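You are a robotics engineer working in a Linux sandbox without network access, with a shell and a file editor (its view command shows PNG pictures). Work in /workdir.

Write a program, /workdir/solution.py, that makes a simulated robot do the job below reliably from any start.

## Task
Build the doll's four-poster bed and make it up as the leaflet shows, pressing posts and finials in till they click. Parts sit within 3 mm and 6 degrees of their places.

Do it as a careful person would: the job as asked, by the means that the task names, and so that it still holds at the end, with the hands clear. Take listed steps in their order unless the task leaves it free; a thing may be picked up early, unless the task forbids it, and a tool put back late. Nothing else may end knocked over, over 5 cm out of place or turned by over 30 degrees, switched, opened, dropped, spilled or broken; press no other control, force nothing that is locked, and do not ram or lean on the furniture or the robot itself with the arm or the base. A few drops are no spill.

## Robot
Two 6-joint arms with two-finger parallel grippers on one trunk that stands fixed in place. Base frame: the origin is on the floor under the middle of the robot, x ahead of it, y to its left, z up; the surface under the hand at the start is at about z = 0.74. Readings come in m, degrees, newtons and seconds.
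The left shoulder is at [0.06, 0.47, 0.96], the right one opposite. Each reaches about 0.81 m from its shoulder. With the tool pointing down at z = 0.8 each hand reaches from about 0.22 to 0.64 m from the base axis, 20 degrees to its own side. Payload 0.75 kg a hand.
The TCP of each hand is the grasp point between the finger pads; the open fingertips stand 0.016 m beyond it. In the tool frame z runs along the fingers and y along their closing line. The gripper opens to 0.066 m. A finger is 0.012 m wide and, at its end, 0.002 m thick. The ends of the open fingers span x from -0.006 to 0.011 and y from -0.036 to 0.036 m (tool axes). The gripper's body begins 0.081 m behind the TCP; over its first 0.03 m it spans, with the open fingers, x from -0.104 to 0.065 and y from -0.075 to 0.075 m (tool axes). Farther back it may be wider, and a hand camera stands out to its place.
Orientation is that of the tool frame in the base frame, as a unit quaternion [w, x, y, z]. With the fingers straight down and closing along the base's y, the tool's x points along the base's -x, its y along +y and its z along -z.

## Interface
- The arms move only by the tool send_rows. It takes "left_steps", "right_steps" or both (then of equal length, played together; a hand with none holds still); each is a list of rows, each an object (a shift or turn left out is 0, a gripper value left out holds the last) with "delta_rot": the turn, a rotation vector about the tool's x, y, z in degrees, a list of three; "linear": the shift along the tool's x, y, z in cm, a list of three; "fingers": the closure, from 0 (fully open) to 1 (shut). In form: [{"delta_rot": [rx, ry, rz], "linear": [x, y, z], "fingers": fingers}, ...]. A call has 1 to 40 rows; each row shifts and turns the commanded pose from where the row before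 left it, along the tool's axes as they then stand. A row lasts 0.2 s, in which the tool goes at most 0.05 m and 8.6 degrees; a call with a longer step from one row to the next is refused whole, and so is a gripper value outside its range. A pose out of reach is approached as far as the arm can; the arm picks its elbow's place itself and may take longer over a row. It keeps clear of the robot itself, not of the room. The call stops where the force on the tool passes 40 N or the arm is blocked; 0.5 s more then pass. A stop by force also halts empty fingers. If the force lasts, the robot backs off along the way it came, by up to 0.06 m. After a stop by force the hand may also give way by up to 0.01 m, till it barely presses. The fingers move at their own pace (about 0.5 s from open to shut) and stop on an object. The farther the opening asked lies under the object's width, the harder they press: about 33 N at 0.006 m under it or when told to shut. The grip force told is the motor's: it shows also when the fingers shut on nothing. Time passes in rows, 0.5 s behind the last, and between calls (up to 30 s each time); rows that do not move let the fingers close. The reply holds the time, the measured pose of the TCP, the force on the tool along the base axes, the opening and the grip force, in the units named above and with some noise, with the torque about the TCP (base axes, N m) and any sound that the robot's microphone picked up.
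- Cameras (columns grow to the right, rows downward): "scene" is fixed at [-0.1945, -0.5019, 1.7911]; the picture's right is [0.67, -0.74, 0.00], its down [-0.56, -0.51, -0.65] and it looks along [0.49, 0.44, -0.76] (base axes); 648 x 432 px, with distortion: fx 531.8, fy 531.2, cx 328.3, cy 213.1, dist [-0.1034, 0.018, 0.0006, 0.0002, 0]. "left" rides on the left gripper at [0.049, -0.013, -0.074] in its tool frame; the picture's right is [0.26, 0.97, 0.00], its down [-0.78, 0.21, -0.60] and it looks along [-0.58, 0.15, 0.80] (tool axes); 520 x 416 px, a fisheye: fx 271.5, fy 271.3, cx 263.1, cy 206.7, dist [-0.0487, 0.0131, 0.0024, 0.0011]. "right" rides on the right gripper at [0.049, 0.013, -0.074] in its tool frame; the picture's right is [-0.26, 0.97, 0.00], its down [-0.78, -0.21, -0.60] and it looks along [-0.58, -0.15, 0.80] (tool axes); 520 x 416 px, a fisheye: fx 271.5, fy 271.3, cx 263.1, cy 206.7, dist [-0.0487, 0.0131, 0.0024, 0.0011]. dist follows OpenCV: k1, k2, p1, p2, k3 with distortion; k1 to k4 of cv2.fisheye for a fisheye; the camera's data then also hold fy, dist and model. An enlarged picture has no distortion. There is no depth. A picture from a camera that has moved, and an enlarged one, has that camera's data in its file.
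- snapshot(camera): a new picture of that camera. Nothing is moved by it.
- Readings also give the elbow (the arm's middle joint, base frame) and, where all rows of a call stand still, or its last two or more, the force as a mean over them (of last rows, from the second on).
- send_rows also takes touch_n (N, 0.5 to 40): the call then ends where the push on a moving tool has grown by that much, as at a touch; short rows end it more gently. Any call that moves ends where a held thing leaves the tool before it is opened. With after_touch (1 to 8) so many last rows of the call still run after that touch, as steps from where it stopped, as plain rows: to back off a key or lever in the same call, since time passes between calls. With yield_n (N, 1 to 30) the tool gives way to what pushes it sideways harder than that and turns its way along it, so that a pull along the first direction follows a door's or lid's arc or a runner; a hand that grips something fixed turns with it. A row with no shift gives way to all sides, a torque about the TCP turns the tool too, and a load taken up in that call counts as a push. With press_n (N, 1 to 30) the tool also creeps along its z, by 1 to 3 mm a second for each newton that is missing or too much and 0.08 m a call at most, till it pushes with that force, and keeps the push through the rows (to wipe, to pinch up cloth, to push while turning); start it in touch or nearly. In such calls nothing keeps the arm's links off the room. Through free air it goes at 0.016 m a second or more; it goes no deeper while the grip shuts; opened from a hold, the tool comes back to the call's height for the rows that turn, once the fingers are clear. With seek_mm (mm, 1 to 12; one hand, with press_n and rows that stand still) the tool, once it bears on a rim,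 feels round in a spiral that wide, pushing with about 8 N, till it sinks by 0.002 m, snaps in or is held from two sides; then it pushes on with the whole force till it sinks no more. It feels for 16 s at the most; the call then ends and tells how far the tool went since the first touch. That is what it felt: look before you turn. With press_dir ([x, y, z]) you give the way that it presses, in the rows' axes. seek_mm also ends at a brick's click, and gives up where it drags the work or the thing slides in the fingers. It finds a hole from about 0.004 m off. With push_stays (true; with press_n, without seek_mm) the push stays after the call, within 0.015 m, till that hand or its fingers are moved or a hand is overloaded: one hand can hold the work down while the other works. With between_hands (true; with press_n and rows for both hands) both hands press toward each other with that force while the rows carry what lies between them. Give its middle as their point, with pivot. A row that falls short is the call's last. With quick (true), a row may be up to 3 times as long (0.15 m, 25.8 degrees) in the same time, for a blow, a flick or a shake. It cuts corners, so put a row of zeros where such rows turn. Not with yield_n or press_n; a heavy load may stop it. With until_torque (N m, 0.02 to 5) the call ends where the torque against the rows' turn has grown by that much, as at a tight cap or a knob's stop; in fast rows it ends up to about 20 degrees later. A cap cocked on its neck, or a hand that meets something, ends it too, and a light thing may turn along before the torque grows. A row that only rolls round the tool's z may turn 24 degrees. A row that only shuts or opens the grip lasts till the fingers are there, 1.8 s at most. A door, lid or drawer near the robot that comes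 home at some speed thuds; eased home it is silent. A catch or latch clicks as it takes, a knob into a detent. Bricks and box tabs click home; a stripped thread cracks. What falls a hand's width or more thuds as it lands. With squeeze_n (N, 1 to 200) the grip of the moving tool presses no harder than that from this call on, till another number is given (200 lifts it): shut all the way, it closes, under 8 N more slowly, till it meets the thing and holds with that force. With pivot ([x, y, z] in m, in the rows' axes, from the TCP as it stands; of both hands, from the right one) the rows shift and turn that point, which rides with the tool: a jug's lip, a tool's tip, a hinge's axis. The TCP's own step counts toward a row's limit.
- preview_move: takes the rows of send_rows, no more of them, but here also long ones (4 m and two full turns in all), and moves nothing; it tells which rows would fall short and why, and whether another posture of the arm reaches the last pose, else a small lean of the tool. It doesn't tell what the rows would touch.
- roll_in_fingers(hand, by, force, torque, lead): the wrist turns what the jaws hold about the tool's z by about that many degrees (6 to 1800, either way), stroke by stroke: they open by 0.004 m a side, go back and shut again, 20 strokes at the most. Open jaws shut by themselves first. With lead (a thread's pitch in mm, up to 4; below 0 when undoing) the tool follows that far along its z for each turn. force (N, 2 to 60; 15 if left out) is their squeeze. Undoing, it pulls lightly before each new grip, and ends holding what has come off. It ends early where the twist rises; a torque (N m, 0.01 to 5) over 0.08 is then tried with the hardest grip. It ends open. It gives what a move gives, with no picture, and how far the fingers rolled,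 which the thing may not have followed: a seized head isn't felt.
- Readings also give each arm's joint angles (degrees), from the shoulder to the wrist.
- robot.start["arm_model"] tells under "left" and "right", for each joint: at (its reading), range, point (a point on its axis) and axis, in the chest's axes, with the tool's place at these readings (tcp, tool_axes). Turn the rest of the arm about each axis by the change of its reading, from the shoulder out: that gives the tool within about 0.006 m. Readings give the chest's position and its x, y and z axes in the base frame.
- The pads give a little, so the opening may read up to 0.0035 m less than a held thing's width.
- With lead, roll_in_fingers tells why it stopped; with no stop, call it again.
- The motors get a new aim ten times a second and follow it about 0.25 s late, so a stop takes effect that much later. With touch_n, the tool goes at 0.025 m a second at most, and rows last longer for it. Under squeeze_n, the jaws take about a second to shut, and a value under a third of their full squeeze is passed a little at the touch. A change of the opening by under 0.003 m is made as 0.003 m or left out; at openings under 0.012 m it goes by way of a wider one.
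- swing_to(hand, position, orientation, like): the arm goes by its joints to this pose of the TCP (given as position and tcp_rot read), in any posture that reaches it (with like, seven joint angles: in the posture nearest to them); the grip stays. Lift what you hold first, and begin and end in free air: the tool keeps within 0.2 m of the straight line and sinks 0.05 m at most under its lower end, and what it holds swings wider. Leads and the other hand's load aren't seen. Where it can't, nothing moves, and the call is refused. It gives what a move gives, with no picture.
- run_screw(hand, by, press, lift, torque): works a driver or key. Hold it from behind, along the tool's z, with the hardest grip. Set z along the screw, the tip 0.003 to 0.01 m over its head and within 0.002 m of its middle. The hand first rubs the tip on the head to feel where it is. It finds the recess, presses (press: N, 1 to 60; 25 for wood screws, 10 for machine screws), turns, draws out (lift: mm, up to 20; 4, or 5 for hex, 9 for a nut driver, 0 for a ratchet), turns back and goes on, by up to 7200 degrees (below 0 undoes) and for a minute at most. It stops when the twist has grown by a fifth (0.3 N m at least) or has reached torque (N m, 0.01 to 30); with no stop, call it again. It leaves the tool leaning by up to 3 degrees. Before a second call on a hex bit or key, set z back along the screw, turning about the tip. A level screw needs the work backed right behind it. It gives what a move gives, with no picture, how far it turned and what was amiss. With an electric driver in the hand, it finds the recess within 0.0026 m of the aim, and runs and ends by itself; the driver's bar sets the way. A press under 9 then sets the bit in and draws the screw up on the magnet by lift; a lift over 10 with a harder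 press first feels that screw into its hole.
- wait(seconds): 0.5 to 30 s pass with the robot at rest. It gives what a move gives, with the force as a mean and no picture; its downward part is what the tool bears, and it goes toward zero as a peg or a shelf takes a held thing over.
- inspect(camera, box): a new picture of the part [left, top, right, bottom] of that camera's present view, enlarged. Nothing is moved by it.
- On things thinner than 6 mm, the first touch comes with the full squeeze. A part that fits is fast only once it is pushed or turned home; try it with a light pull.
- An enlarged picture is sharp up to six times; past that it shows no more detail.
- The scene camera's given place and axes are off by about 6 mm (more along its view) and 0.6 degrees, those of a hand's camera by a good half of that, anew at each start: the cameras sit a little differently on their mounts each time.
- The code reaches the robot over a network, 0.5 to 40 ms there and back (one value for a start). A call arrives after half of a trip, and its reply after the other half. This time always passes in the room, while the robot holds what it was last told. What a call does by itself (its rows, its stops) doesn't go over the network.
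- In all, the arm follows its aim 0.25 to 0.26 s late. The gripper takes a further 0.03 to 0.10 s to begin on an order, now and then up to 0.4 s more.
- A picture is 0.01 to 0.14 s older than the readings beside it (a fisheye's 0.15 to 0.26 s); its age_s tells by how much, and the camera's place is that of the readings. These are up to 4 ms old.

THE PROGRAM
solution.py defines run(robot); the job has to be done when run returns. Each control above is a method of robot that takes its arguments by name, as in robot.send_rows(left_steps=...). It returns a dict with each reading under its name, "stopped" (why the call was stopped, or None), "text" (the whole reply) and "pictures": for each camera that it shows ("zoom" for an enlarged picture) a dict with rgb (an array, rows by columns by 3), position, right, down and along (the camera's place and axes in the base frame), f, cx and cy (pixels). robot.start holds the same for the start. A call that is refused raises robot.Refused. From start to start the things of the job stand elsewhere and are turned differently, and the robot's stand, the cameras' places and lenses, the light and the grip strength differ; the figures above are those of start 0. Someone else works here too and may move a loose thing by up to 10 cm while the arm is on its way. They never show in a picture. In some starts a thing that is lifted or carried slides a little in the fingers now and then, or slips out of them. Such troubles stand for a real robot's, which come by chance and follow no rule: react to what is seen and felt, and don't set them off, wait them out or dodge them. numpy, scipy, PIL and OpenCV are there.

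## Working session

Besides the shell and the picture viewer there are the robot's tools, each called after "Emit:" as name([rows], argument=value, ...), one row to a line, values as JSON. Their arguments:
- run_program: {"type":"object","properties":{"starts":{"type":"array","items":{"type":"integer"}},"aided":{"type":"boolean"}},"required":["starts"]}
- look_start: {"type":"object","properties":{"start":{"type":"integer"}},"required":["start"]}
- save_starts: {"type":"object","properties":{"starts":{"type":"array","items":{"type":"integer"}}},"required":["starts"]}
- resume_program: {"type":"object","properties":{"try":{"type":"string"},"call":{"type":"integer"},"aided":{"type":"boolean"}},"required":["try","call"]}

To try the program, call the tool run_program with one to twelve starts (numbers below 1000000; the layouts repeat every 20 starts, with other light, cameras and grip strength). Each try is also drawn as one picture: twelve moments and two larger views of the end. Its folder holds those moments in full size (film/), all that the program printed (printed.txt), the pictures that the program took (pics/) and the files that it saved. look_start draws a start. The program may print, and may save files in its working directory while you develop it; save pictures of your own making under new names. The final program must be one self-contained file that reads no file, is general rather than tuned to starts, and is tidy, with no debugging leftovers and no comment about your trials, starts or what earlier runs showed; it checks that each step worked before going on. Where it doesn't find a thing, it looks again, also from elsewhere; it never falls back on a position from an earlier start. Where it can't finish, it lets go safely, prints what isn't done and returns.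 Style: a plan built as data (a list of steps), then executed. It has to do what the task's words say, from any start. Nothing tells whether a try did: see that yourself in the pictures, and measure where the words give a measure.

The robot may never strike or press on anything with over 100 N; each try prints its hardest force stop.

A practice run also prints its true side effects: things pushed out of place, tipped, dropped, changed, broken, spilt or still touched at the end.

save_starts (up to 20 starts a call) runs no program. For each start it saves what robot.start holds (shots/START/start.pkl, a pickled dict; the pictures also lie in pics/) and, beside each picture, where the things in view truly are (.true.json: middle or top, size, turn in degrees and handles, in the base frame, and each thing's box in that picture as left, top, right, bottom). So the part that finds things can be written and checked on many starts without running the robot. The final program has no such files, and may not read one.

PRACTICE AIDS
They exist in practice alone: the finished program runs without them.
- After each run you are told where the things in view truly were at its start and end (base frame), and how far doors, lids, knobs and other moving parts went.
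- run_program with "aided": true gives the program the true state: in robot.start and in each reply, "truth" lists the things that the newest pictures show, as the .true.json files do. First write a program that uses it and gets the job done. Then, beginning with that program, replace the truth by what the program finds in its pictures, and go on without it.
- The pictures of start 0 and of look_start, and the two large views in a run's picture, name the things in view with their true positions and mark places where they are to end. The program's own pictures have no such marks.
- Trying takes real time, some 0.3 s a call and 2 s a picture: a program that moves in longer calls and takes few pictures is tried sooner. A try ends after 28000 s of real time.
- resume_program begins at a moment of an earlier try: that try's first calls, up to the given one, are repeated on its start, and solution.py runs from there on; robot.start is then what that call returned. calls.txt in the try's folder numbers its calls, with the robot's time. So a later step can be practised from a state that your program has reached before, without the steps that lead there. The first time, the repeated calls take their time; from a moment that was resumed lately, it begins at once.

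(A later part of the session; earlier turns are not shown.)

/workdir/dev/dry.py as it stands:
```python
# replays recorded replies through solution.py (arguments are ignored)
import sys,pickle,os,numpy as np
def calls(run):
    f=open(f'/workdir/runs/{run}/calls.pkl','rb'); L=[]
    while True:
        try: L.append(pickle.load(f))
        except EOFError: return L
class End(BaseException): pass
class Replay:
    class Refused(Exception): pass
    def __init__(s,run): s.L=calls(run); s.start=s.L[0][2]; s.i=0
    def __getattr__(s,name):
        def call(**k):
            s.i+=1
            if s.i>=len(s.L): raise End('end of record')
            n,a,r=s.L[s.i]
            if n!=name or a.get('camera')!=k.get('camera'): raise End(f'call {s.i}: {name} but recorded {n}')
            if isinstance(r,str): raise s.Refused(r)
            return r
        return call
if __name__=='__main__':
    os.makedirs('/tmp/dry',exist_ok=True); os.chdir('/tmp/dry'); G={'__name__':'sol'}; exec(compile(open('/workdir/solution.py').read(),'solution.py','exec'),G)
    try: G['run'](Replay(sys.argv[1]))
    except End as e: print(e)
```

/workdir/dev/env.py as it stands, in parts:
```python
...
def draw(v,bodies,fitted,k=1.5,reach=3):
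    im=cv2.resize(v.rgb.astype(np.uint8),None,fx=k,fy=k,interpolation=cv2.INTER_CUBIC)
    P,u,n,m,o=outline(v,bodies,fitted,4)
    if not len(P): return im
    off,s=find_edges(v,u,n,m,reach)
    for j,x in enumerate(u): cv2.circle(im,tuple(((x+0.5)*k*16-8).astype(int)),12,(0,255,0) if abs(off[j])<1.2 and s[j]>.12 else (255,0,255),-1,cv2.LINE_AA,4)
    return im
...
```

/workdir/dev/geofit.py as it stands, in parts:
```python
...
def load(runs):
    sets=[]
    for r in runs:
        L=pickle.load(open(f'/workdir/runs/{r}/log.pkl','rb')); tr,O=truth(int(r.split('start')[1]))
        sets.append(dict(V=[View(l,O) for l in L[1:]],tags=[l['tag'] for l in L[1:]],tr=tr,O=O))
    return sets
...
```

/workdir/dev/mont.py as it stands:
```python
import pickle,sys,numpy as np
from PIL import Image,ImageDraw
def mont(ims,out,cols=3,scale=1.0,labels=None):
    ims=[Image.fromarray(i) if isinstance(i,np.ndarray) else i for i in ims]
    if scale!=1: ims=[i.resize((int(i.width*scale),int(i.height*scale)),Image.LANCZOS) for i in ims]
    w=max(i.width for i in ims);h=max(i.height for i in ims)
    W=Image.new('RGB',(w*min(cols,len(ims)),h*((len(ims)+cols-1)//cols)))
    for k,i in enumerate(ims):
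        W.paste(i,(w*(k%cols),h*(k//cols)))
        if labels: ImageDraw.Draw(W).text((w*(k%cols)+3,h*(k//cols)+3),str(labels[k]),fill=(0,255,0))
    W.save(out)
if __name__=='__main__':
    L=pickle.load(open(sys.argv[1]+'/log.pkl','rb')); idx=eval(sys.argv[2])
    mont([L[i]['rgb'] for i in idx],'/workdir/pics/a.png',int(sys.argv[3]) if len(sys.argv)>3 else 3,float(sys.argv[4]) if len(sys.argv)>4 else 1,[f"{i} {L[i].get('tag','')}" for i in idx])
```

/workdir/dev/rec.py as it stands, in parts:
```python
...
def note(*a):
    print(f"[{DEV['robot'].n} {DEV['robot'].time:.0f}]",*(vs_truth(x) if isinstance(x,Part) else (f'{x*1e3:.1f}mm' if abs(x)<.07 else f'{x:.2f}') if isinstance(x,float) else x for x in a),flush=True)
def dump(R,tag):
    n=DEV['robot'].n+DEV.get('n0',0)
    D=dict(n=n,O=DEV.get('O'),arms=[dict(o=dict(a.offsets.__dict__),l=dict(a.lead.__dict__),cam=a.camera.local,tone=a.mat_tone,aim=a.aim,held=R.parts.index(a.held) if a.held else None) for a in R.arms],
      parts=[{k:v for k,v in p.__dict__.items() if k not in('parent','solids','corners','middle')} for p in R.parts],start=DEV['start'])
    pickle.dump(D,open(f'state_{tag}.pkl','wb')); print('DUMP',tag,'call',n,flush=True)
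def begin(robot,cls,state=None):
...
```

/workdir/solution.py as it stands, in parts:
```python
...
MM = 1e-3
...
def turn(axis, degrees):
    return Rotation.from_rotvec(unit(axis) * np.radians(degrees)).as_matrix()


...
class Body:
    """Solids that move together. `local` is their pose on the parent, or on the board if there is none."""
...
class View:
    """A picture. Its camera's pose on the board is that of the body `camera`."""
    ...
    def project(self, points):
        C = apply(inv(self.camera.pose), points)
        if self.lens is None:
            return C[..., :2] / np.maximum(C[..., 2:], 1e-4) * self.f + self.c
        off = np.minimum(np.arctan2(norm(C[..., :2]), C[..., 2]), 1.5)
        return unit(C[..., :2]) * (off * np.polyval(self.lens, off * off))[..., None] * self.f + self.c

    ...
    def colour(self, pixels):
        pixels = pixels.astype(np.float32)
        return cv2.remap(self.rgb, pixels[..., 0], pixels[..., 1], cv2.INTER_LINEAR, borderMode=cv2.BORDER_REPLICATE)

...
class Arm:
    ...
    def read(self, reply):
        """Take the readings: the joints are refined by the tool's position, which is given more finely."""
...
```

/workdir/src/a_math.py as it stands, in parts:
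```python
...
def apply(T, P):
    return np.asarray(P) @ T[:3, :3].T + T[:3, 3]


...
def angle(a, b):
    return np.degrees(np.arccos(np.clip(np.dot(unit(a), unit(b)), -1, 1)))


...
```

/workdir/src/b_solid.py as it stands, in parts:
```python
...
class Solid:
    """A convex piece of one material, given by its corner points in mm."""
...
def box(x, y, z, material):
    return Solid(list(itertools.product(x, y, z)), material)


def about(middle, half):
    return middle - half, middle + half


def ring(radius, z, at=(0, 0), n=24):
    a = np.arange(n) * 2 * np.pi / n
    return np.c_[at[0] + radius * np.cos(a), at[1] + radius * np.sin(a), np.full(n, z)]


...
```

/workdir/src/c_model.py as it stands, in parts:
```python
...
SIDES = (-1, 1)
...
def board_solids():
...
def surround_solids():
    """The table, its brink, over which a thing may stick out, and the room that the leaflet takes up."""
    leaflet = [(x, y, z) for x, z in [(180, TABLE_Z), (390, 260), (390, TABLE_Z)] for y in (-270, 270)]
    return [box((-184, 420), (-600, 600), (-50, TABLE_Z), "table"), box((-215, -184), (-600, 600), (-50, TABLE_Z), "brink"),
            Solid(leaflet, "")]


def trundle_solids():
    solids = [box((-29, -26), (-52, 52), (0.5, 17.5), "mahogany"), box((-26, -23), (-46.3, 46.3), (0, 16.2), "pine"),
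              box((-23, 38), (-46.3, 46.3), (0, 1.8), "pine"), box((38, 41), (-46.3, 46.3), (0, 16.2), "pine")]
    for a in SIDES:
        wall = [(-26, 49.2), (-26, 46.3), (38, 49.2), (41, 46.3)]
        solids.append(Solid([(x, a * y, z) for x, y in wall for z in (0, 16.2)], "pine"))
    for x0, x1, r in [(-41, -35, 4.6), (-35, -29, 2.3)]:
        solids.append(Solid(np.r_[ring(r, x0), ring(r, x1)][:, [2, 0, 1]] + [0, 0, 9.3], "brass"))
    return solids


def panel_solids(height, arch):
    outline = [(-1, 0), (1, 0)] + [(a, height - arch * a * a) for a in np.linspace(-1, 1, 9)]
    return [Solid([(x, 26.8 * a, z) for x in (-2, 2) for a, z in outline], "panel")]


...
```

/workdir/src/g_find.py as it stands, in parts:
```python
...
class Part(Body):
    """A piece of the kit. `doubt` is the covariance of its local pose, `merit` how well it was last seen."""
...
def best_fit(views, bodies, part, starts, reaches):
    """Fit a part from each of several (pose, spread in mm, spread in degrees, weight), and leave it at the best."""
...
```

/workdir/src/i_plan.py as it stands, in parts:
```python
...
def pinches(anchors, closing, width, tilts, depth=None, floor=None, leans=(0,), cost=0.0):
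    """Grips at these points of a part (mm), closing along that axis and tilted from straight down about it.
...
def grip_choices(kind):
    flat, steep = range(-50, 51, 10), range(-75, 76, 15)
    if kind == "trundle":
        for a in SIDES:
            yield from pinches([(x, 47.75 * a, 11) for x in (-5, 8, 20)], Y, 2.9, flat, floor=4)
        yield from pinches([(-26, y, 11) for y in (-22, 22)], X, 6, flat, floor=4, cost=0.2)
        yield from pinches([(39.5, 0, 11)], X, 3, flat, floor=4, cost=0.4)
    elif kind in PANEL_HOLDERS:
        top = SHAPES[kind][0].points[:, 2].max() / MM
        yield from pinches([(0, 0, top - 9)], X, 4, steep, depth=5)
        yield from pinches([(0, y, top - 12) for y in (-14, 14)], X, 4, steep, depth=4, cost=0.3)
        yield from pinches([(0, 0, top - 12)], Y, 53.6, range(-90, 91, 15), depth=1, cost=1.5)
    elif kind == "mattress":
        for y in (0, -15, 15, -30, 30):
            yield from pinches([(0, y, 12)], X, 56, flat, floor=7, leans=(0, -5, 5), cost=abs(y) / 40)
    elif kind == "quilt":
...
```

Emit:
run_program(starts=[41,42], aided=true)

```text
start 41: the program ran to its end; ended at 362 s after 221 calls; force stops 0; side effects: none; picture: runs/022_start41/film.png
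truly, at the start (base frame, m): linen trundle middle [0.334, 0.065, 0.758], turned 4.0 degrees; headboard middle [0.34, 0.205, 0.777], turned -90.0 degrees; footboard middle [0.34, -0.165, 0.766], turned -90.0 degrees; striped mattress middle [0.449, 0.213, 0.758], turned -5.0 degrees; patchwork quilt middle [0.573, 0.326, 0.753], turned -23.0 degrees; bed pillow middle [0.283, 0.302, 0.753], turned -65.0 degrees; canopy frame middle [0.44, -0.21, 0.757], turned -90.0 degrees; bed post middle [0.545, -0.145, 0.808], turned -90.0 degrees; bed post middle [0.545, -0.203, 0.808], turned -90.0 degrees; bed post middle [0.545, -0.261, 0.808], turned -90.0 degrees; bed post middle [0.545, -0.319, 0.808], turned -90.0 degrees; brass finial middle [0.56, 0.161, 0.755], turned 71.0 degrees; brass finial middle [0.278, 0.154, 0.746], turned 175.0 degrees; brass finial middle [0.367, -0.296, 0.755], turned 178.0 degrees; brass finial middle [0.363, -0.258, 0.755], turned -26.0 degrees; grey project board middle [0.45, 0.02, 0.751], turned -90.0 degrees
truly, at the end (base frame, m): linen trundle middle [0.334, 0.065, 0.758], turned 5.0 degrees; headboard middle [0.34, 0.205, 0.777], turned -90.0 degrees; footboard middle [0.34, -0.165, 0.766], turned -90.0 degrees; striped mattress middle [0.451, 0.213, 0.758], turned -5.0 degrees; patchwork quilt middle [0.573, 0.327, 0.753], turned -23.0 degrees; bed pillow middle [0.284, 0.303, 0.753], turned -65.0 degrees; canopy frame middle [0.439, -0.211, 0.757], turned -90.0 degrees; bed post middle [0.545, -0.145, 0.808], turned -90.0 degrees; bed post middle [0.545, -0.203, 0.808], turned -90.0 degrees; bed post middle [0.545, -0.261, 0.808], turned -90.0 degrees; bed post middle [0.545, -0.319, 0.808], turned -90.0 degrees; brass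 finial middle [0.518, 0.217, 0.755], turned 2.0 degrees; brass finial middle [0.278, 0.154, 0.746], turned 175.0 degrees; brass finial middle [0.367, -0.3, 0.755], turned -92.0 degrees; brass finial middle [0.365, -0.255, 0.755], turned 63.0 degrees; bed frame middle [0.504, 0.02, 0.774], turned -90.0 degrees
15] gripped 0.4mm 25.3mm 26.0mm
[125 218] in hand 0.57 pillow@[-167.6  281.5   30.3] yaw-151.9 tilt23.0 (true [-167  282   30] 25 21)
[125 218] grip change [-0.1 -0.1 -1.4] [ 1.15 -2.57  0.33]
[130 223] put back 0.72 pillow@[-166.3  283.1    4.5] yaw-151.7 tilt22.8 (true [-166  283    4] 25 22)
[136 234] examined 0.47 quilt@[123.2 306.2   5. ] yaw67.0 tilt0.3 (true [123 306   4] 67 0)
[136 234] plan left 2.18 True tilt 20
[140 245] seen 0.39 quilt@[123.  306.2   4.7] yaw66.9 tilt0.5 (true [123 306   4] 67 0)
[143 248] seen 0.41 quilt@[123.  306.2   4.7] yaw67.0 tilt0.5 (true [123 306   4] 67 0)
[148 254] gripped 2.2mm 55.2mm 56.0mm
[151 256] in hand 0.43 quilt@[123.2 309.   28.8] yaw67.3 tilt0.4 (true [123 309  28] 67 0)
[151 256] grip change [0.  0.2 0. ] [ 0.24 -0.49  0.11]
[156 262] put back 0.37 quilt@[123.3 307.3   4.5] yaw67.3 tilt0.6 (true [123 307   4] 67 0)
[162 269] examined 0.72 post@[  94.2 -164.1   61.3] yaw0.0 tilt0.4 (true [  95 -165   59] 0 0)
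[162 269] plan right 0.61 True tilt 50
[166 281] seen 0.64 post@[  94.2 -164.9   61.3] yaw-15.0 tilt0.7 (true [  95 -165   59] 0 0)
[169 283] seen 0.60 post@[  94.2 -164.9   61.4] yaw-15.1 tilt0.6 (true [  95 -165   59] 0 0)
[172 287] gripped 0.8mm 9.3mm 10.0mm
[175 289] in hand 0.61 post@[  95.5 -163.4   86.3] yaw-14.8 tilt0.8 (true [  96 -163   84] 0 0)
[175 289] grip change [0.2 0.8 1. ] [-0.23  0.11 -0.21]
[180 295] put back 0.65 post@[  93.6 -165.3   61.5] yaw-15.0 tilt0.8 (true [  95 -165   59] 0 0)
[186 306] examined 0.42 canopy@[ -10.2 -229.9    8.7] yaw0.3 tilt0.3 (true [ -10 -230    8] 0 0)
[186 306] plan right 1.16 True tilt 20
[191 320] seen 0.32 canopy@[ -10.2 -229.8    8.7] yaw0.3 tilt0.3 (true [ -10 -230    8] 0 0)
[194 322] seen 0.30 canopy@[ -10.2 -229.7    8.7] yaw0.2 tilt0.3 (true [ -10 -230    8] 0 0)
[196 325] gripped 0.6mm 2.7mm 3.8mm
[199 327] in hand 0.48 canopy@[  -9.2 -228.7   34.1] yaw0.6 tilt0.3 (true [  -9 -229   34] 1 0)
[199 327] grip change [-0.5 -0.2  0.5] [0.28 0.21 0.1 ]
[204 333] put back 0.42 canopy@[ -11.5 -231.4    8.3] yaw0.2 tilt0.2 (true [ -11 -231    8] 0 0)
[210 342] examined 0.30 finial@[111.6 140.9   6.3] yaw-56.8 tilt90.0 (true [112 141   6] 73 90)
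[210 342] plan left 1.62 True tilt 12
[214 354] seen 0.0mm finial@[111.6 140.9   6.3] yaw-18.2 tilt90.0 (true [ 68 197   6] 92 90)
[217 356] seen 0.0mm finial@[111.6 140.9   6.3] yaw-18.2 tilt90.0 (true [ 68 197   6] 92 90)
[219 359] gripped 0.7mm 0.0mm 11.8mm
[219 359] TROUBLE the finial is not in the fingers

start 42: the program ran to its end; ended at 375 s after 222 calls; force stops 0; side effects: none; picture: runs/022_start42/film.png
truly, at the start (base frame, m): linen trundle middle [0.346, -0.042, 0.758], turned -153.0 degrees; headboard middle [0.34, 0.155, 0.777], turned -90.0 degrees; footboard middle [0.34, -0.215, 0.766], turned -90.0 degrees; striped mattress middle [0.393, 0.203, 0.758], turned 88.0 degrees; patchwork quilt middle [0.519, 0.359, 0.753], turned 87.0 degrees; bed pillow middle [0.393, 0.303, 0.755], turned -171.0 degrees; canopy frame middle [0.44, -0.26, 0.757], turned -90.0 degrees; bed post middle [0.545, -0.195, 0.808], turned -90.0 degrees; bed post middle [0.545, -0.253, 0.808], turned -90.0 degrees; bed post middle [0.545, -0.311, 0.808], turned -90.0 degrees; bed post middle [0.545, -0.369, 0.808], turned -90.0 degrees; brass finial middle [0.275, 0.18, 0.746], turned -173.0 degrees; brass finial middle [0.566, 0.153, 0.755], turned -105.0 degrees; brass finial middle [0.518, -0.261, 0.755], turned 60.0 degrees; brass finial middle [0.357, -0.385, 0.755], turned 127.0 degrees; grey project board middle [0.45, -0.03, 0.751], turned -90.0 degrees
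truly, at the end (base frame, m): linen trundle middle [0.347, -0.044, 0.758], turned -153.0 degrees; headboard middle [0.339, 0.151, 0.783], turned -89.0 degrees; footboard middle [0.34, -0.215, 0.766], turned -90.0 degrees; striped mattress middle [0.394, 0.203, 0.758], turned 88.0 degrees; patchwork quilt middle [0.519, 0.358, 0.753], turned 87.0 degrees; bed pillow middle [0.393, 0.303, 0.755], turned -170.0 degrees; canopy frame middle [0.44, -0.261, 0.757], turned -90.0 degrees; bed post middle [0.545, -0.195, 0.808], turned -91.0 degrees; bed post middle [0.545, -0.253, 0.808], turned -90.0 degrees; bed post middle [0.545, -0.311, 0.808], turned -90.0 degrees; bed post middle [0.545, -0.369, 0.808], turned -90.0 degrees; brass finial middle [0.275, 0.18, 0.746], turned -173.0 degrees; brass finial middle [0.567, 0.153, 0.755], turned -15.0 degrees; brass finial middle [0.522, -0.263, 0.755], turned -30.0 degrees; brass finial middle [0.36, -0.383, 0.755], turned 38.0 degrees; bed frame middle [0.504, -0.03, 0.774], turned -90.0 degrees
pillow@[-56.9 332.9   6.6] yaw-80.5 tilt0.8 (true [-57 333   6] -80 0)
[135 248] examined 0.44 quilt@[ 68.7 388.    4.8] yaw-3.0 tilt0.3 (true [ 69 389   4] 177 0)
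[135 248] plan left 2.31 True tilt 40
[139 256] seen 0.43 quilt@[ 68.7 388.9   4.5] yaw176.9 tilt0.4 (true [ 69 389   4] 177 0)
[142 259] seen 0.40 quilt@[ 68.7 389.    4.5] yaw176.9 tilt0.4 (true [ 69 389   4] 177 0)
[144 262] gripped 0.7mm 54.7mm 56.0mm
[147 265] in hand 0.40 quilt@[ 66.9 388.6  29. ] yaw177.5 tilt1.3 (true [ 67 388  29] 178 0)
[147 265] grip change [-0.8 -0.1 -0.5] [ 0.36  0.7  -0.91]
[152 271] put back 0.44 quilt@[ 69.  388.4   4.8] yaw177.1 tilt0.9 (true [ 69 388   4] 177 0)
[158 284] examined 0.77 post@[  94.9 -165.    59.3] yaw0.2 tilt0.1 (true [  95 -165   59] 0 0)
[158 284] plan right 0.62 True tilt 50
[162 293] seen 0.62 post@[  94.9 -164.9   60.1] yaw-30.1 tilt0.6 (true [  95 -165   59] 0 0)
[165 296] seen 0.58 post@[  95.  -164.9   60.2] yaw-30.1 tilt0.6 (true [  95 -165   59] 0 0)
[167 298] gripped 0.6mm 9.3mm 10.0mm
[170 301] in hand 0.65 post@[  95.5 -164.7   83.9] yaw-29.5 tilt1.0 (true [  96 -165   83] 0 1)
[170 301] grip change [-1.1 -0.4 -0.1] [ 1.07 -0.35 -0.21]
[175 307] put back 0.67 post@[  94.2 -164.2   60.7] yaw-29.9 tilt0.7 (true [  95 -165   59] -1 0)
[181 319] examined 0.49 canopy@[  -9.9 -230.2    8.9] yaw-0.0 tilt0.1 (true [ -10 -230    8] 0 0)
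[181 319] plan right 0.74 True tilt 40
[185 327] seen 0.39 canopy@[  -9.9 -230.1    8.9] yaw-180.0 tilt0.1 (true [ -10 -230    8] 0 0)
[188 330] seen 0.28 canopy@[  -9.9 -230.1    8.9] yaw-180.0 tilt0.1 (true [ -10 -230    8] 0 0)
[190 332] gripped 0.4mm 4.8mm 5.8mm
[193 334] in hand 0.63 canopy@[  -9.7 -230.6   33.3] yaw179.8 tilt0.1 (true [ -10 -231   33] 0 0)
[193 334] grip change [-0.3 -0.2  0.3] [ 0.16 -0.06  0.01]
[198 341] put back 0.56 canopy@[  -9.9 -230.9    8.6] yaw179.8 tilt0.0 (true [ -10 -231    8] 0 0)
[204 353] examined 0.50 finial@[116.6 183.    6.7] yaw-45.4 tilt90.1 (true [117 183   6] 75 90)
[204 353] plan left 1.48 True tilt 12
[208 360] seen 0.50 finial@[116.8 183.    6.8] yaw-15.5 tilt90.1 (true [117 183   6] 75 90)
[211 363] seen 0.43 finial@[116.8 183.    6.8] yaw-15.5 tilt90.1 (true [117 183   6] 75 90)
[214 366] gripped 0.8mm 10.6mm 11.8mm
[217 369] in hand 0.65 finial@[117.6 183.1  30.8] yaw-21.3 tilt91.3 (true [118 183  30] 76 90)
[217 369] grip change [0.6 0.  0.4] [-0.32 -1.16  0.16]
[222 375] put back 0.46 finial@[116.9 183.3   6.9] yaw-21.9 tilt91.4 (true [117 183   6] 75 90)
```

```bash
cd /workdir; head -42 runs/022_start41/printed.txt | cut -c1-170; echo; sed -n 1,32p runs/022_start42/printed.txt | cut -c1-170; ls runs/022_start42/*.jpg | wc -l
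```

```text
[36 85] found 1.29 trundle@[-116.    46.3    8.7] yaw94.3 tilt0.0
[36 85] found 0.75 canopy@[  -9.7 -230.     8.5] yaw0.0 tilt0.0
[36 85] found 1.13 quilt@[123.2 306.1   4.5] yaw67.1 tilt0.0
[36 85] found 0.82 mattress@[ -0.9 192.7   9. ] yaw85.0 tilt0.0
[36 85] found 0.64 pillow@[-166.6  282.6   -3. ] yaw28.6 tilt0.0
[36 85] found 0.73 finial@[110.7 142.    6. ] yaw-125.1 tilt90.0
[36 85] found 1.09 finial@[-171.6  132.     2.4] yaw-1.8 tilt89.9
[36 85] found 1.20 finial@[ -83.  -315.7    6. ] yaw177.1 tilt90.0
[36 85] found 1.10 finial@[ -87.4 -278.5    6. ] yaw-30.9 tilt90.0
DUMP survey call 36
[42 95] examined 0.30 trundle@[-115.1   46.4    7.2] yaw94.2 tilt3.2 (true [-116   45    9] 94 0)
[42 95] plan left 0.30 True tilt 7
[46 102] seen 0.37 trundle@[-114.9   46.4    7.3] yaw94.2 tilt3.1 (true [-116   45    9] 94 0)
[49 105] seen 0.34 trundle@[-114.9   46.3    7.3] yaw94.1 tilt3.1 (true [-116   45    9] 94 0)
[51 108] gripped 0.8mm 1.8mm 2.9mm
[54 110] in hand 0.44 trundle@[-114.9   43.9   33.4] yaw94.2 tilt1.0 (true [-115   44   34] 94 1)
[54 110] grip change [ 0.4  0.3 -1.5] [-0.64  2.74 -0.09]
[59 116] put back 0.47 trundle@[-114.4   45.4    6.8] yaw94.5 tilt0.7 (true [-116   45    9] 95 0)
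[65 126] examined 0.81 headboard@[-109.7  184.8   28.9] yaw-0.5 tilt0.6 (true [-110  185   28] 0 0)
[65 126] plan left 0.26 True tilt 15
[69 133] seen 0.78 headboard@[-109.9  184.8   29. ] yaw179.9 tilt0.6 (true [-110  185   28] 0 0)
[72 136] seen 0.58 headboard@[-109.9  184.8   29. ] yaw179.9 tilt0.6 (true [-110  185   28] 0 0)
[76 140] gripped 0.4mm 3.1mm 4.0mm
[79 142] in hand 0.69 headboard@[-111.2  186.1   54. ] yaw179.9 tilt0.3 (true [-111  186   53] 0 1)
[79 142] grip change [ 0.9 -0.9 -0.5] [0.78 0.55 0.25]
[84 148] put back 0.78 headboard@[-109.8  185.1   29. ] yaw179.9 tilt0.7 (true [-110  185   28] 0 0)
[90 159] examined 0.50 mattress@[ -1.  192.9  10. ] yaw85.3 tilt0.2 (true [ -1 193   9] 85 0)
[90 159] plan left 2.22 True tilt 40
[94 169] seen 0.73 mattress@[ -1.1 192.9   9.8] yaw85.3 tilt0.4 (true [ -1 193   9] 85 0)
[97 172] seen 0.77 mattress@[ -1.1 192.8   9.8] yaw85.4 tilt0.6 (true [ -1 193   9] 85 0)
[99 174] gripped 0.5mm 56.0mm 56.0mm
[102 177] in hand 0.53 mattress@[ -0.9 190.5  34.7] yaw84.4 tilt1.3 (true [ -1 190  34] 84 0)
[102 177] grip change [-0.1 -0.1  0.3] [-0.01  0.58  0.11]
[107 183] put back 0.93 mattress@[  0.9 193.    9.5] yaw85.2 tilt0.6 (true [  1 193   9] 85 0)
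[113 198] examined 0.43 pillow@[-167.   281.8    3.7] yaw27.8 tilt20.0 (true [-167  282    4] 25 21)
[113 198] plan left 0.37 True tilt 12
[117 210] seen 0.66 pillow@[-167.2  281.9    3.9] yaw-152.3 tilt20.3 (true [-167  282    4] 25 21)
[120 212] seen 0.71 pillow@[-167.2  281.8    4. ] yaw-152.3 tilt20.3 (true [-167  282    4] 25 21)
[122 215] gripped 0.4mm 25.3mm 26.0mm
[125 218] in hand 0.57 pillow@[-167.6  281.5   30.3] yaw-151.9 tilt23.0 (true [-167  282   30] 25 21)
[125 218] grip change [-0.1 -0.1 -1.4] [ 1.15 -2.57  0.33]
[130 223] put back 0.72 pillow@[-166.3  283.1    4.5] yaw-151.7 tilt22.8 (true [-166  283    4] 25 22)

[36 85] found 0.94 trundle@[-103.9  -12.8    8.7] yaw-62.8 tilt0.0
[36 85] found 0.67 canopy@[ -10.3 -230.3    8.5] yaw-0.0 tilt0.1
[36 85] found 1.01 quilt@[ 69.2 388.6   4.5] yaw-2.7 tilt0.0
[36 85] found 0.45 mattress@[-55.2 232.7   9. ] yaw-0.3 tilt0.0
[36 85] found 0.78 pillow@[-56.6 333.3   6. ] yaw102.1 tilt0.0
[36 85] found 0.82 finial@[116.1 184.7   6. ] yaw84.4 tilt90.0
[36 85] found 1.12 finial@[ -92.6 -354.9    6. ] yaw120.1 tilt90.0
[36 85] found 0.86 finial@[-175.1  209.4   -3. ] yaw80.2 tilt90.0
[36 85] found 1.39 finial@[  68.2 -231.5    6. ] yaw-177.7 tilt90.0
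DUMP survey call 36
[42 96] examined 0.39 trundle@[-103.7  -13.7    8.5] yaw-62.4 tilt2.6 (true [-104  -12    9] -63 0)
[42 96] plan right 0.36 True tilt 7
[46 108] seen 0.48 trundle@[-103.2  -13.6    8.5] yaw-62.5 tilt2.6 (true [-104  -12    9] -63 0)
[49 111] seen 0.40 trundle@[-103.2  -13.6    8.5] yaw-62.5 tilt2.6 (true [-104  -12    9] -63 0)
[51 113] gripped 0.1mm 1.9mm 2.9mm
[54 116] in hand 0.26 trundle@[-104.7  -11.8   32.9] yaw-61.8 tilt4.4 (true [-105  -12   33] -63 0)
[54 116] grip change [-2.6 -0.1 -0.8] [-0.03 -1.6  -0.72]
[59 122] put back 0.38 trundle@[-102.6  -14.     7.9] yaw-63.4 tilt1.2 (true [-103  -14    9] -63 0)
[65 134] examined 0.78 headboard@[-109.8  185.1   29.1] yaw-0.2 tilt1.0 (true [-110  185   28] 0 0)
[65 134] plan left 0.49 True tilt 30
[70 150] seen 0.85 headboard@[-110.1  185.1   29.2] yaw179.9 tilt0.6 (true [-110  185   28] 0 0)
[73 153] seen 0.65 headboard@[-110.1  185.2   29.1] yaw179.9 tilt0.6 (true [-110  185   28] 0 0)
[75 155] gripped 0.8mm 3.2mm 4.0mm
[78 158] in hand 0.69 headboard@[-111.   184.6   52.8] yaw179.7 tilt3.0 (true [-110  185   52] 0 0)
[78 158] grip change [-2.3 -1.5 -0.5] [ 1.02 -2.5   1.31]
[83 163] put back 0.67 headboard@[-112.1  180.    36.4] yaw178.8 tilt1.7 (true [-111  181   34] 1 15)
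[89 176] examined 0.41 mattress@[-57.2 233.2  10.3] yaw-2.0 tilt0.1 (true [-57 233   9] 178 0)
[89 176] plan left 2.79 True tilt 50
[93 188] seen 0.82 mattress@[-57.2 233.1  10. ] yaw177.9 tilt0.1 (true [-57 233   9] 178 0)
[96 191] seen 0.79 mattress@[-57.2 233.   10.1] yaw177.8 tilt0.1 (true [-57 233   9] 178 0)
[98 193] gripped 0.3mm 55.7mm 56.0mm
[101 196] in hand 0.67 mattress@[-55.5 232.9  36.8] yaw177.8 tilt0.7 (true [-55 233  36] 178 0)
40
```

```bash
cd /workdir
cat > dev/fits.py <<'E'
import sys,glob,cv2,numpy as np
sys.path.insert(0,'/workdir/dev')
from mont import mont
run=sys.argv[1]; ims=[];lab=[]
for n in sys.argv[3:]:
    im=cv2.imread(f'/workdir/runs/{run}/fit_{int(n):04d}.jpg')[...,::-1]
    for k in range(im.shape[1]//520): ims.append(np.ascontiguousarray(im[:,520*k:520*k+520])); lab.append(n)
mont(ims,'/tmp/a.png',int(sys.argv[2]),min(1,1800/520/int(sys.argv[2])),lab)
E
ls runs/022_start42/*.jpg | sed 's/.*fit_//;s/.jpg//' | tr '\n' ' '
```

```text
0042 0046 0049 0054 0059 0065 0070 0073 0078 0083 0089 0093 0096 0101 0106 0112 0116 0119 0124 0129 0135 0139 0142 0147 0152 0158 0162 0165 0170 0175 0181 0185 0188 0193 0198 0204 0208 0211 0217 0222 
```

```bash
cd /workdir; python3 dev/fits.py 022_start42 4 42 49 54 65 78 83 89 116 204
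```

```text
(no output)
```

View /tmp/a.png

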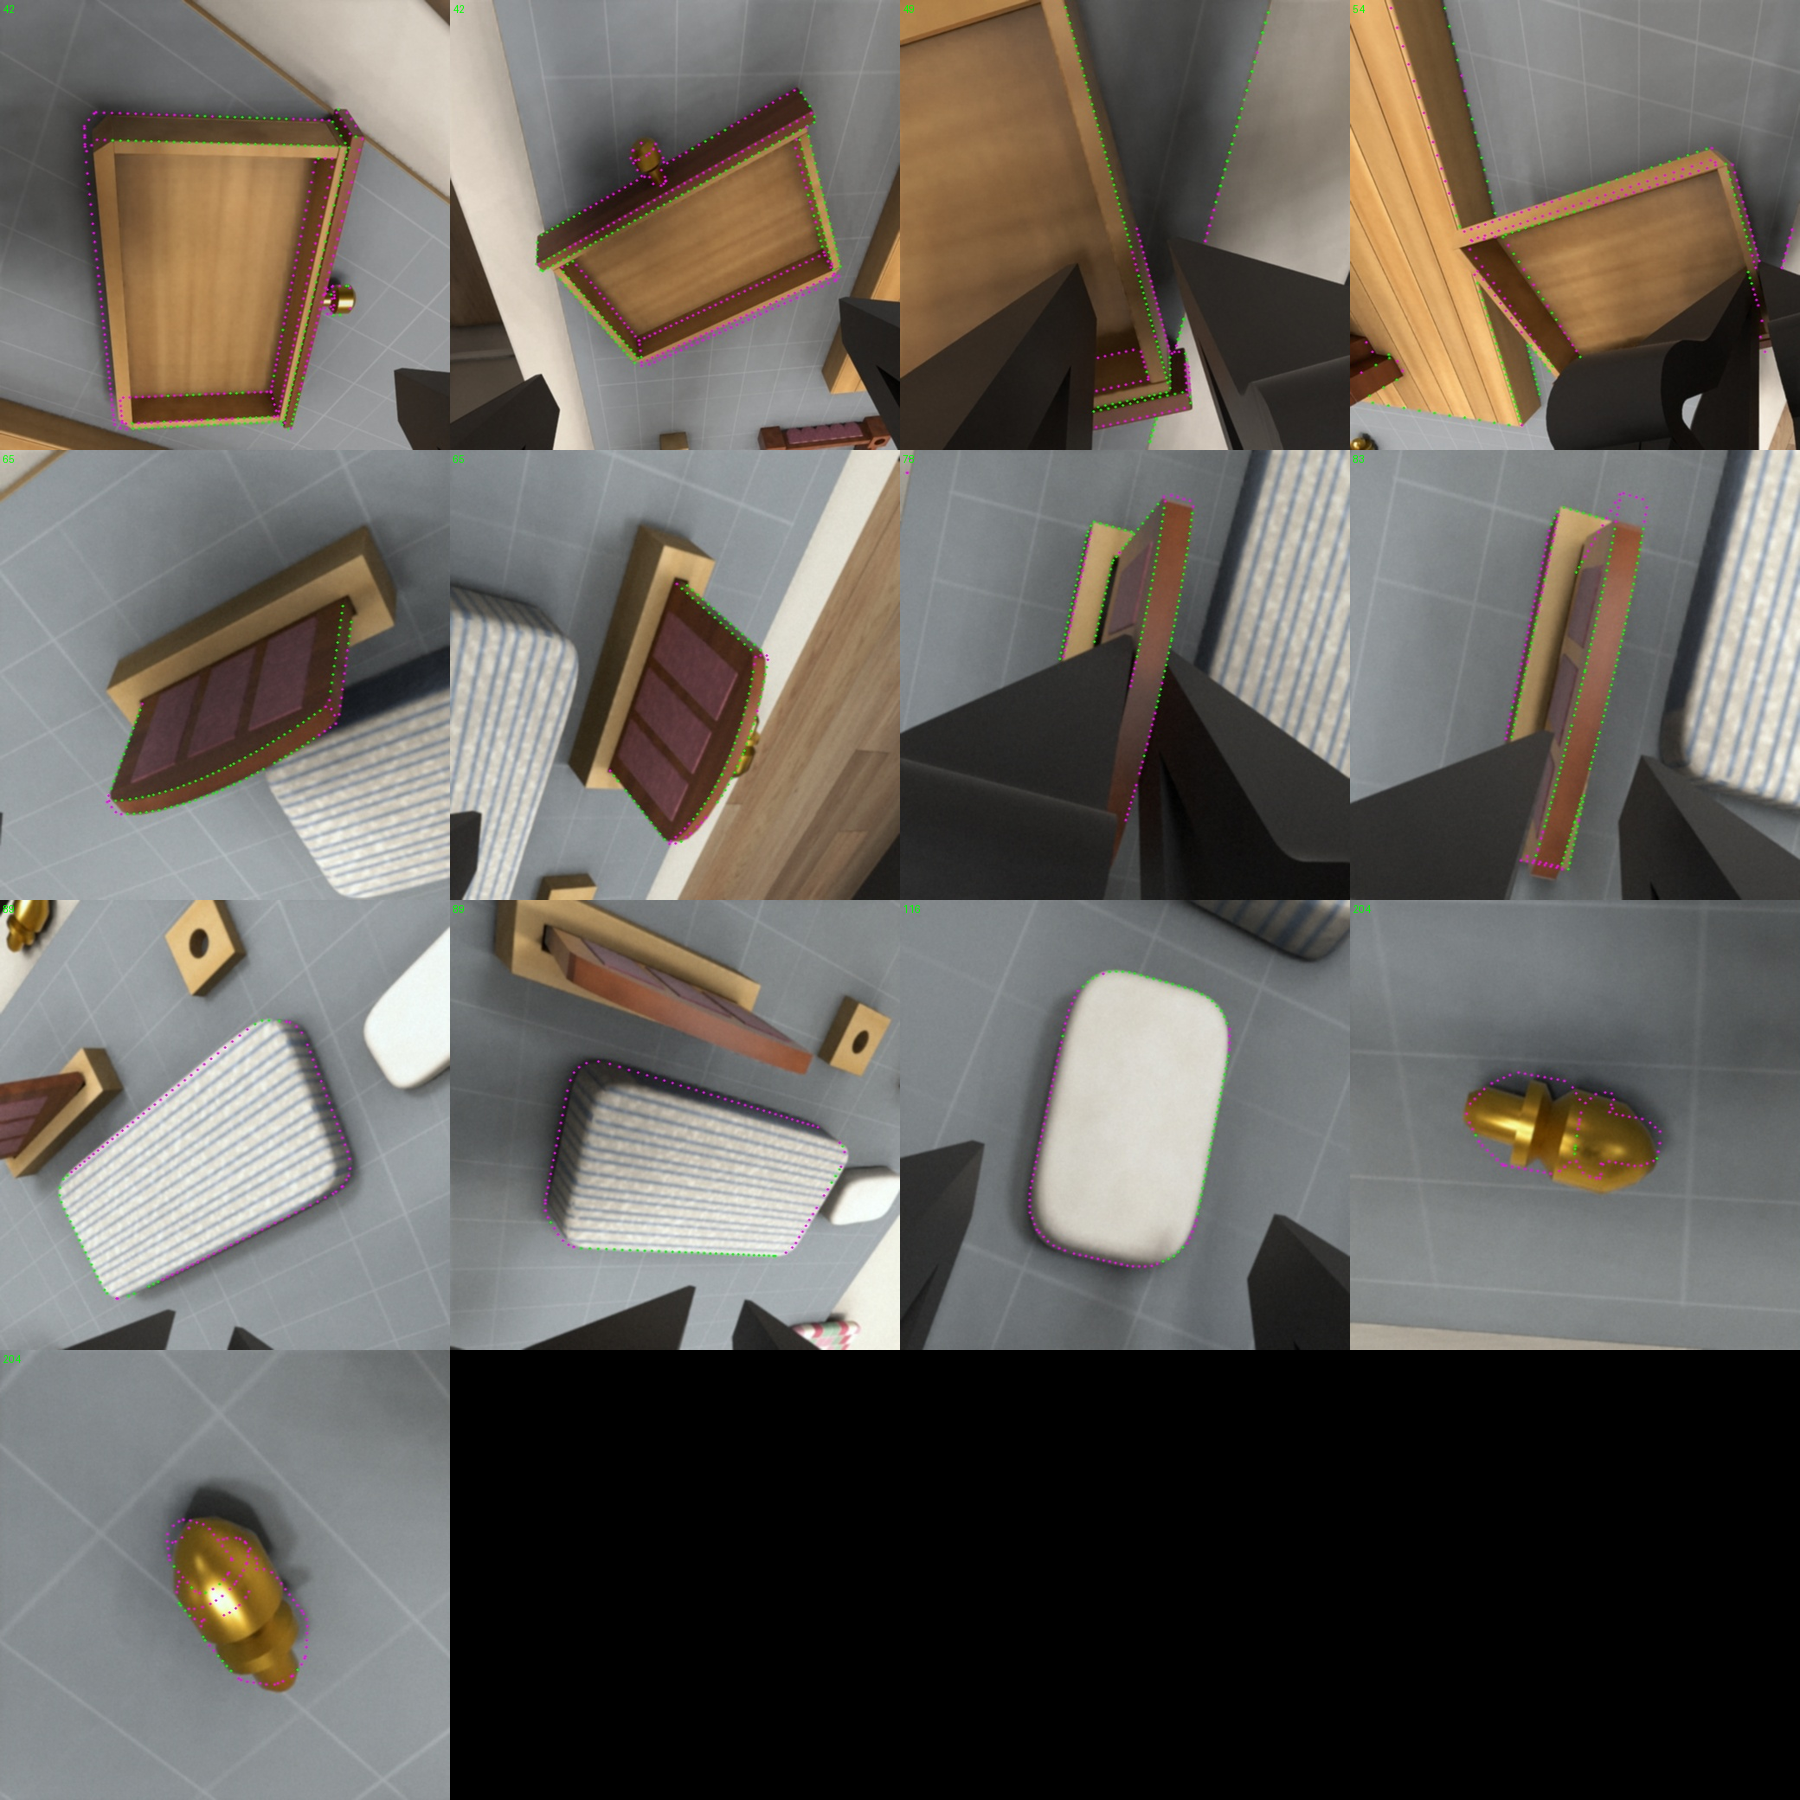

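```bash
cd /workdir; export OMP_NUM_THREADS=1 OPENBLAS_NUM_THREADS=1; cat > dev/collect.py <<'E'
# replays a run with its own solution.py and collects the examine views
import sys,os,pickle,numpy as np
sys.path.insert(0,'/workdir/dev')
from dry import Replay,End
run=sys.argv[1]; os.makedirs('/tmp/dry'+run,exist_ok=True); os.chdir('/tmp/dry'+run)
G={'__name__':'sol'}; exec(compile(open(f'/workdir/runs/{run}/solution.py').read(),'solution.py','exec'),G)
G['DEV']['draw']=False; out=[]; bf=G['best_fit']; G['print']=lambda *a,**k:None
def hook(views,bodies,part,starts,reaches):
    bf(views,bodies,part,starts,reaches)
    if len(views)==2: out.append((part.kind,part.pose,[dict(rgb=v.rgb,f=v.f,c=v.c,mat=v.mat,cam=v.camera.pose) for v in views],G['vs_truth'](part)))
G['best_fit']=hook
try: G['run'](Replay(run))
except End as e: print(e)
pickle.dump(out,open(f'/workdir/runs/{run}/examined.pkl','wb'))
E
(time python3 dev/collect.py 022_start41) 2>&1 | grep -v '^$' | head -3 & python3 dev/collect.py 022_start42; wait
cat >> dev/env.py <<'E'
def examined(kind):
    out=[]
    for f in sorted(glob.glob('/workdir/runs/*/examined.pkl')):
        for k,pose,vs,txt in pickle.load(open(f,'rb')):
            if k==kind:
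                V=[]
                for d in vs:
                    v=View(dict(rgb=d['rgb'],f=d['f'][0],fy=d['f'][1],cx=d['c'][0],cy=d['c'][1]),Body(local=d['cam'])); v.rgb=d['rgb']; v.mat=d['mat']; V.append(v)
                out.append((pose,V,txt))
    return out
E
cat > dev/a1.py <<'E'
exec(open('/workdir/dev/env.py').read())
ims=[]
for (pose,V,txt),(c,yaw) in zip(examined('trundle'),[((-116,45),94),((-104,-12),-63)]):
    for v in V:
        for h in (16.5,):
            gx,gy=np.meshgrid(np.arange(-48,48,.2),np.arange(-58,58,.2))
            P=(np.r_[c,h]+np.stack([gx,gy,0*gx],-1)@turn(Z,yaw).T)*MM
            im=v.colour(v.project(P)).astype(np.uint8)
            for k in range(-40,41,10): cv2.line(im,(int((k+48)*5),0),(int((k+48)*5),600),(0,0,255),1)
            for k in range(-50,51,10): cv2.line(im,(0,int((k+58)*5)),(10,int((k+58)*5)),(0,0,255),1)
            ims.append(im)
cv2.imwrite('/tmp/a.png',np.hstack(ims)[...,::-1])
E
python3 dev/a1.py
```

```text
real	0m56.889s
user	0m55.440s
sys	0m1.035s
```

View /tmp/a.png

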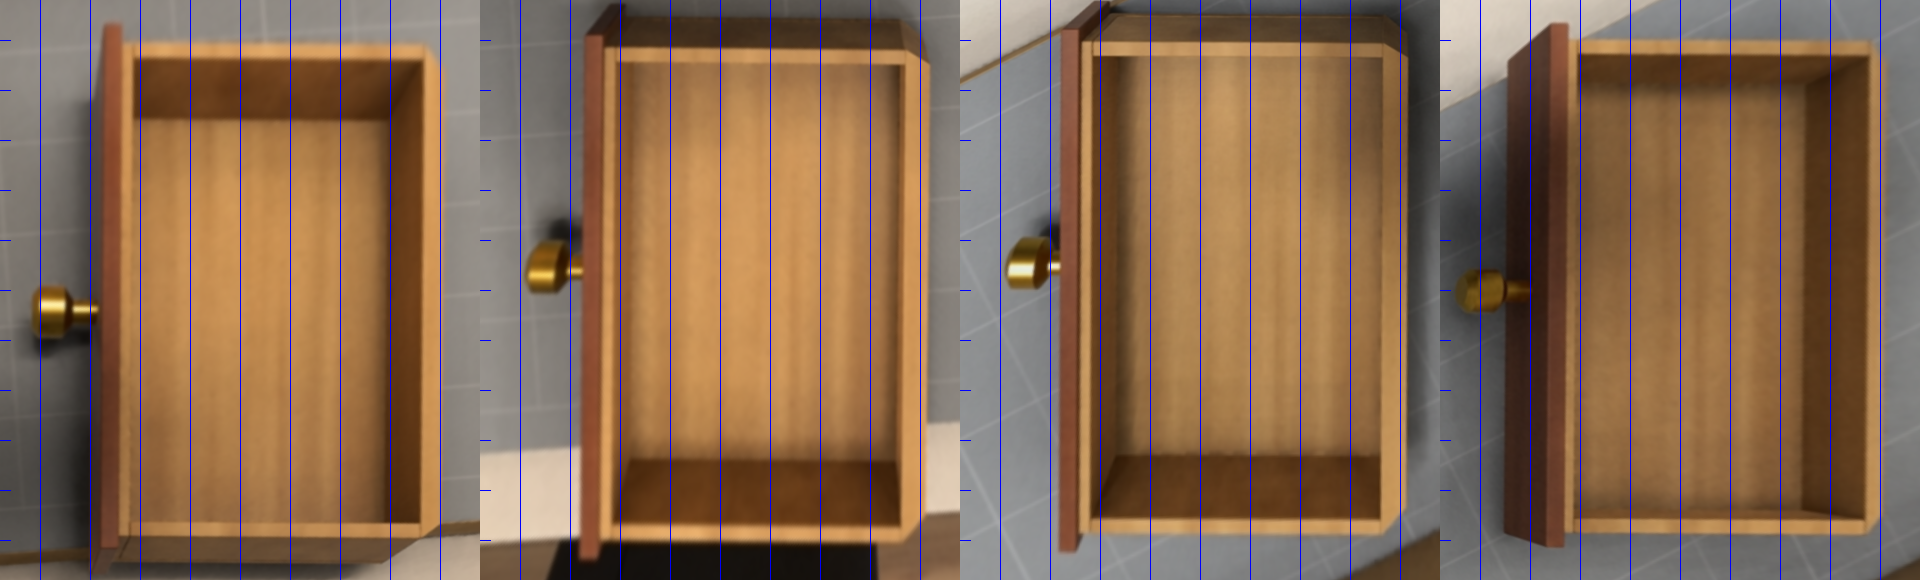

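```bash
cd /workdir; export OMP_NUM_THREADS=1 OPENBLAS_NUM_THREADS=1; python3 - <<'E'
p='/workdir/src/c_model.py'; s=open(p).read()
a=s.index('def trundle_solids'); b=s.index('def panel_solids')
s=s[:a]+'''def trundle_solids():
    nose = [(x, a * y, z) for x, y, top in [(36.4, 49.2, 16.2), (41, 45.6, 13.6)] for a in SIDES for z in (0, top)]
    solids = [box((-27, -23.7), (-52, 52), (0.5, 17.5), "mahogany"), box((-23.7, -21.2), (-46.3, 46.3), (0, 16.2), "pine"),
              box((-21.2, 36.4), (-46.3, 46.3), (0, 1.8), "pine"), Solid(nose, "pine"),
              *(box((-23.7, 36.4), about(47.75 * a, 1.45), (0, 16.2), "pine") for a in SIDES)]
    for piece in ([(-41, 3.6), (-39.6, 5), (-35, 5), (-33, 2.3)], [(-33, 2.3), (-27, 2.3)]):
        solids.append(Solid(np.concatenate([ring(r, x) for x, r in piece])[:, [2, 0, 1]] + [0, 0, 9.3], "brass"))
    return solids


'''+s[b:]
open(p,'w').write(s)
p='/workdir/src/i_plan.py'; s=open(p).read()
s=s.replace("[(-26, y, 11) for y in (-22, 22)], X, 6,","[(-24.1, y, 11) for y in (-22, 22)], X, 5.8,").replace("        yield from pinches([(39.5, 0, 11)], X, 3, flat, floor=4, cost=0.4)\n","")
open(p,'w').write(s)
E
cat > dev/a1.py <<'E'
exec(open('/workdir/dev/env.py').read())
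ims=[];lab=[]
B=[Body(board_solids()),Body(surround_solids())]
for kind in sys.argv[1:]:
  for pose,V,txt in examined(kind)[:2]:
    p=Part(kind,pose); best_fit(V,B,p,[(pose,2,2,1)],(1.2,.6,.3,.2)); print(txt,(p.centre*1e3).round(1),round(angle(p.pose[:3,2],Z),1),round(p.merit,2))
    for v in V:
        u=v.project(apply(p.pose,p.corners)); r=np.ptp(u,axis=0).max()/2+12; k=225/r
        ims.append(cv2.getRectSubPix(draw(v,B+[p],[p],k),(450,450),tuple((u.min(0)+u.max(0))/2*k))); lab.append(kind)
mont(ims,'/tmp/a.png',4,1,lab)
E
python3 dev/a1.py trundle finial mattress canopy
```

```text
trundle@[-115.1   46.4    7.2] yaw94.2 tilt3.2 (true [-116   45    9] 94 0) [-116.3   45.     9.6] 1.4 0.48
trundle@[-103.7  -13.7    8.5] yaw-62.4 tilt2.6 (true [-104  -12    9] -63 0) [-104.7  -12.2    9.4] 0.3 0.53
finial@[111.6 140.9   6.3] yaw-56.8 tilt90.0 (true [112 141   6] 73 90) [111.4 141.    6.6] 90.3 0.28
finial@[116.6 183.    6.7] yaw-45.4 tilt90.1 (true [117 183   6] 75 90) [116.6 183.1   6.9] 90.1 0.49
mattress@[ -1.  192.9  10. ] yaw85.3 tilt0.2 (true [ -1 193   9] 85 0) [ -1.  192.9  10. ] 0.2 0.5
mattress@[-57.2 233.2  10.3] yaw-2.0 tilt0.1 (true [-57 233   9] 178 0) [-57.2 233.2  10.3] 0.1 0.41
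canopy@[ -10.2 -229.9    8.7] yaw0.3 tilt0.3 (true [ -10 -230    8] 0 0) [ -10.2 -230.     8.8] 0.3 0.41
canopy@[  -9.9 -230.2    8.9] yaw-0.0 tilt0.1 (true [ -10 -230    8] 0 0) [ -10.  -230.2    9. ] 0.1 0.49
```

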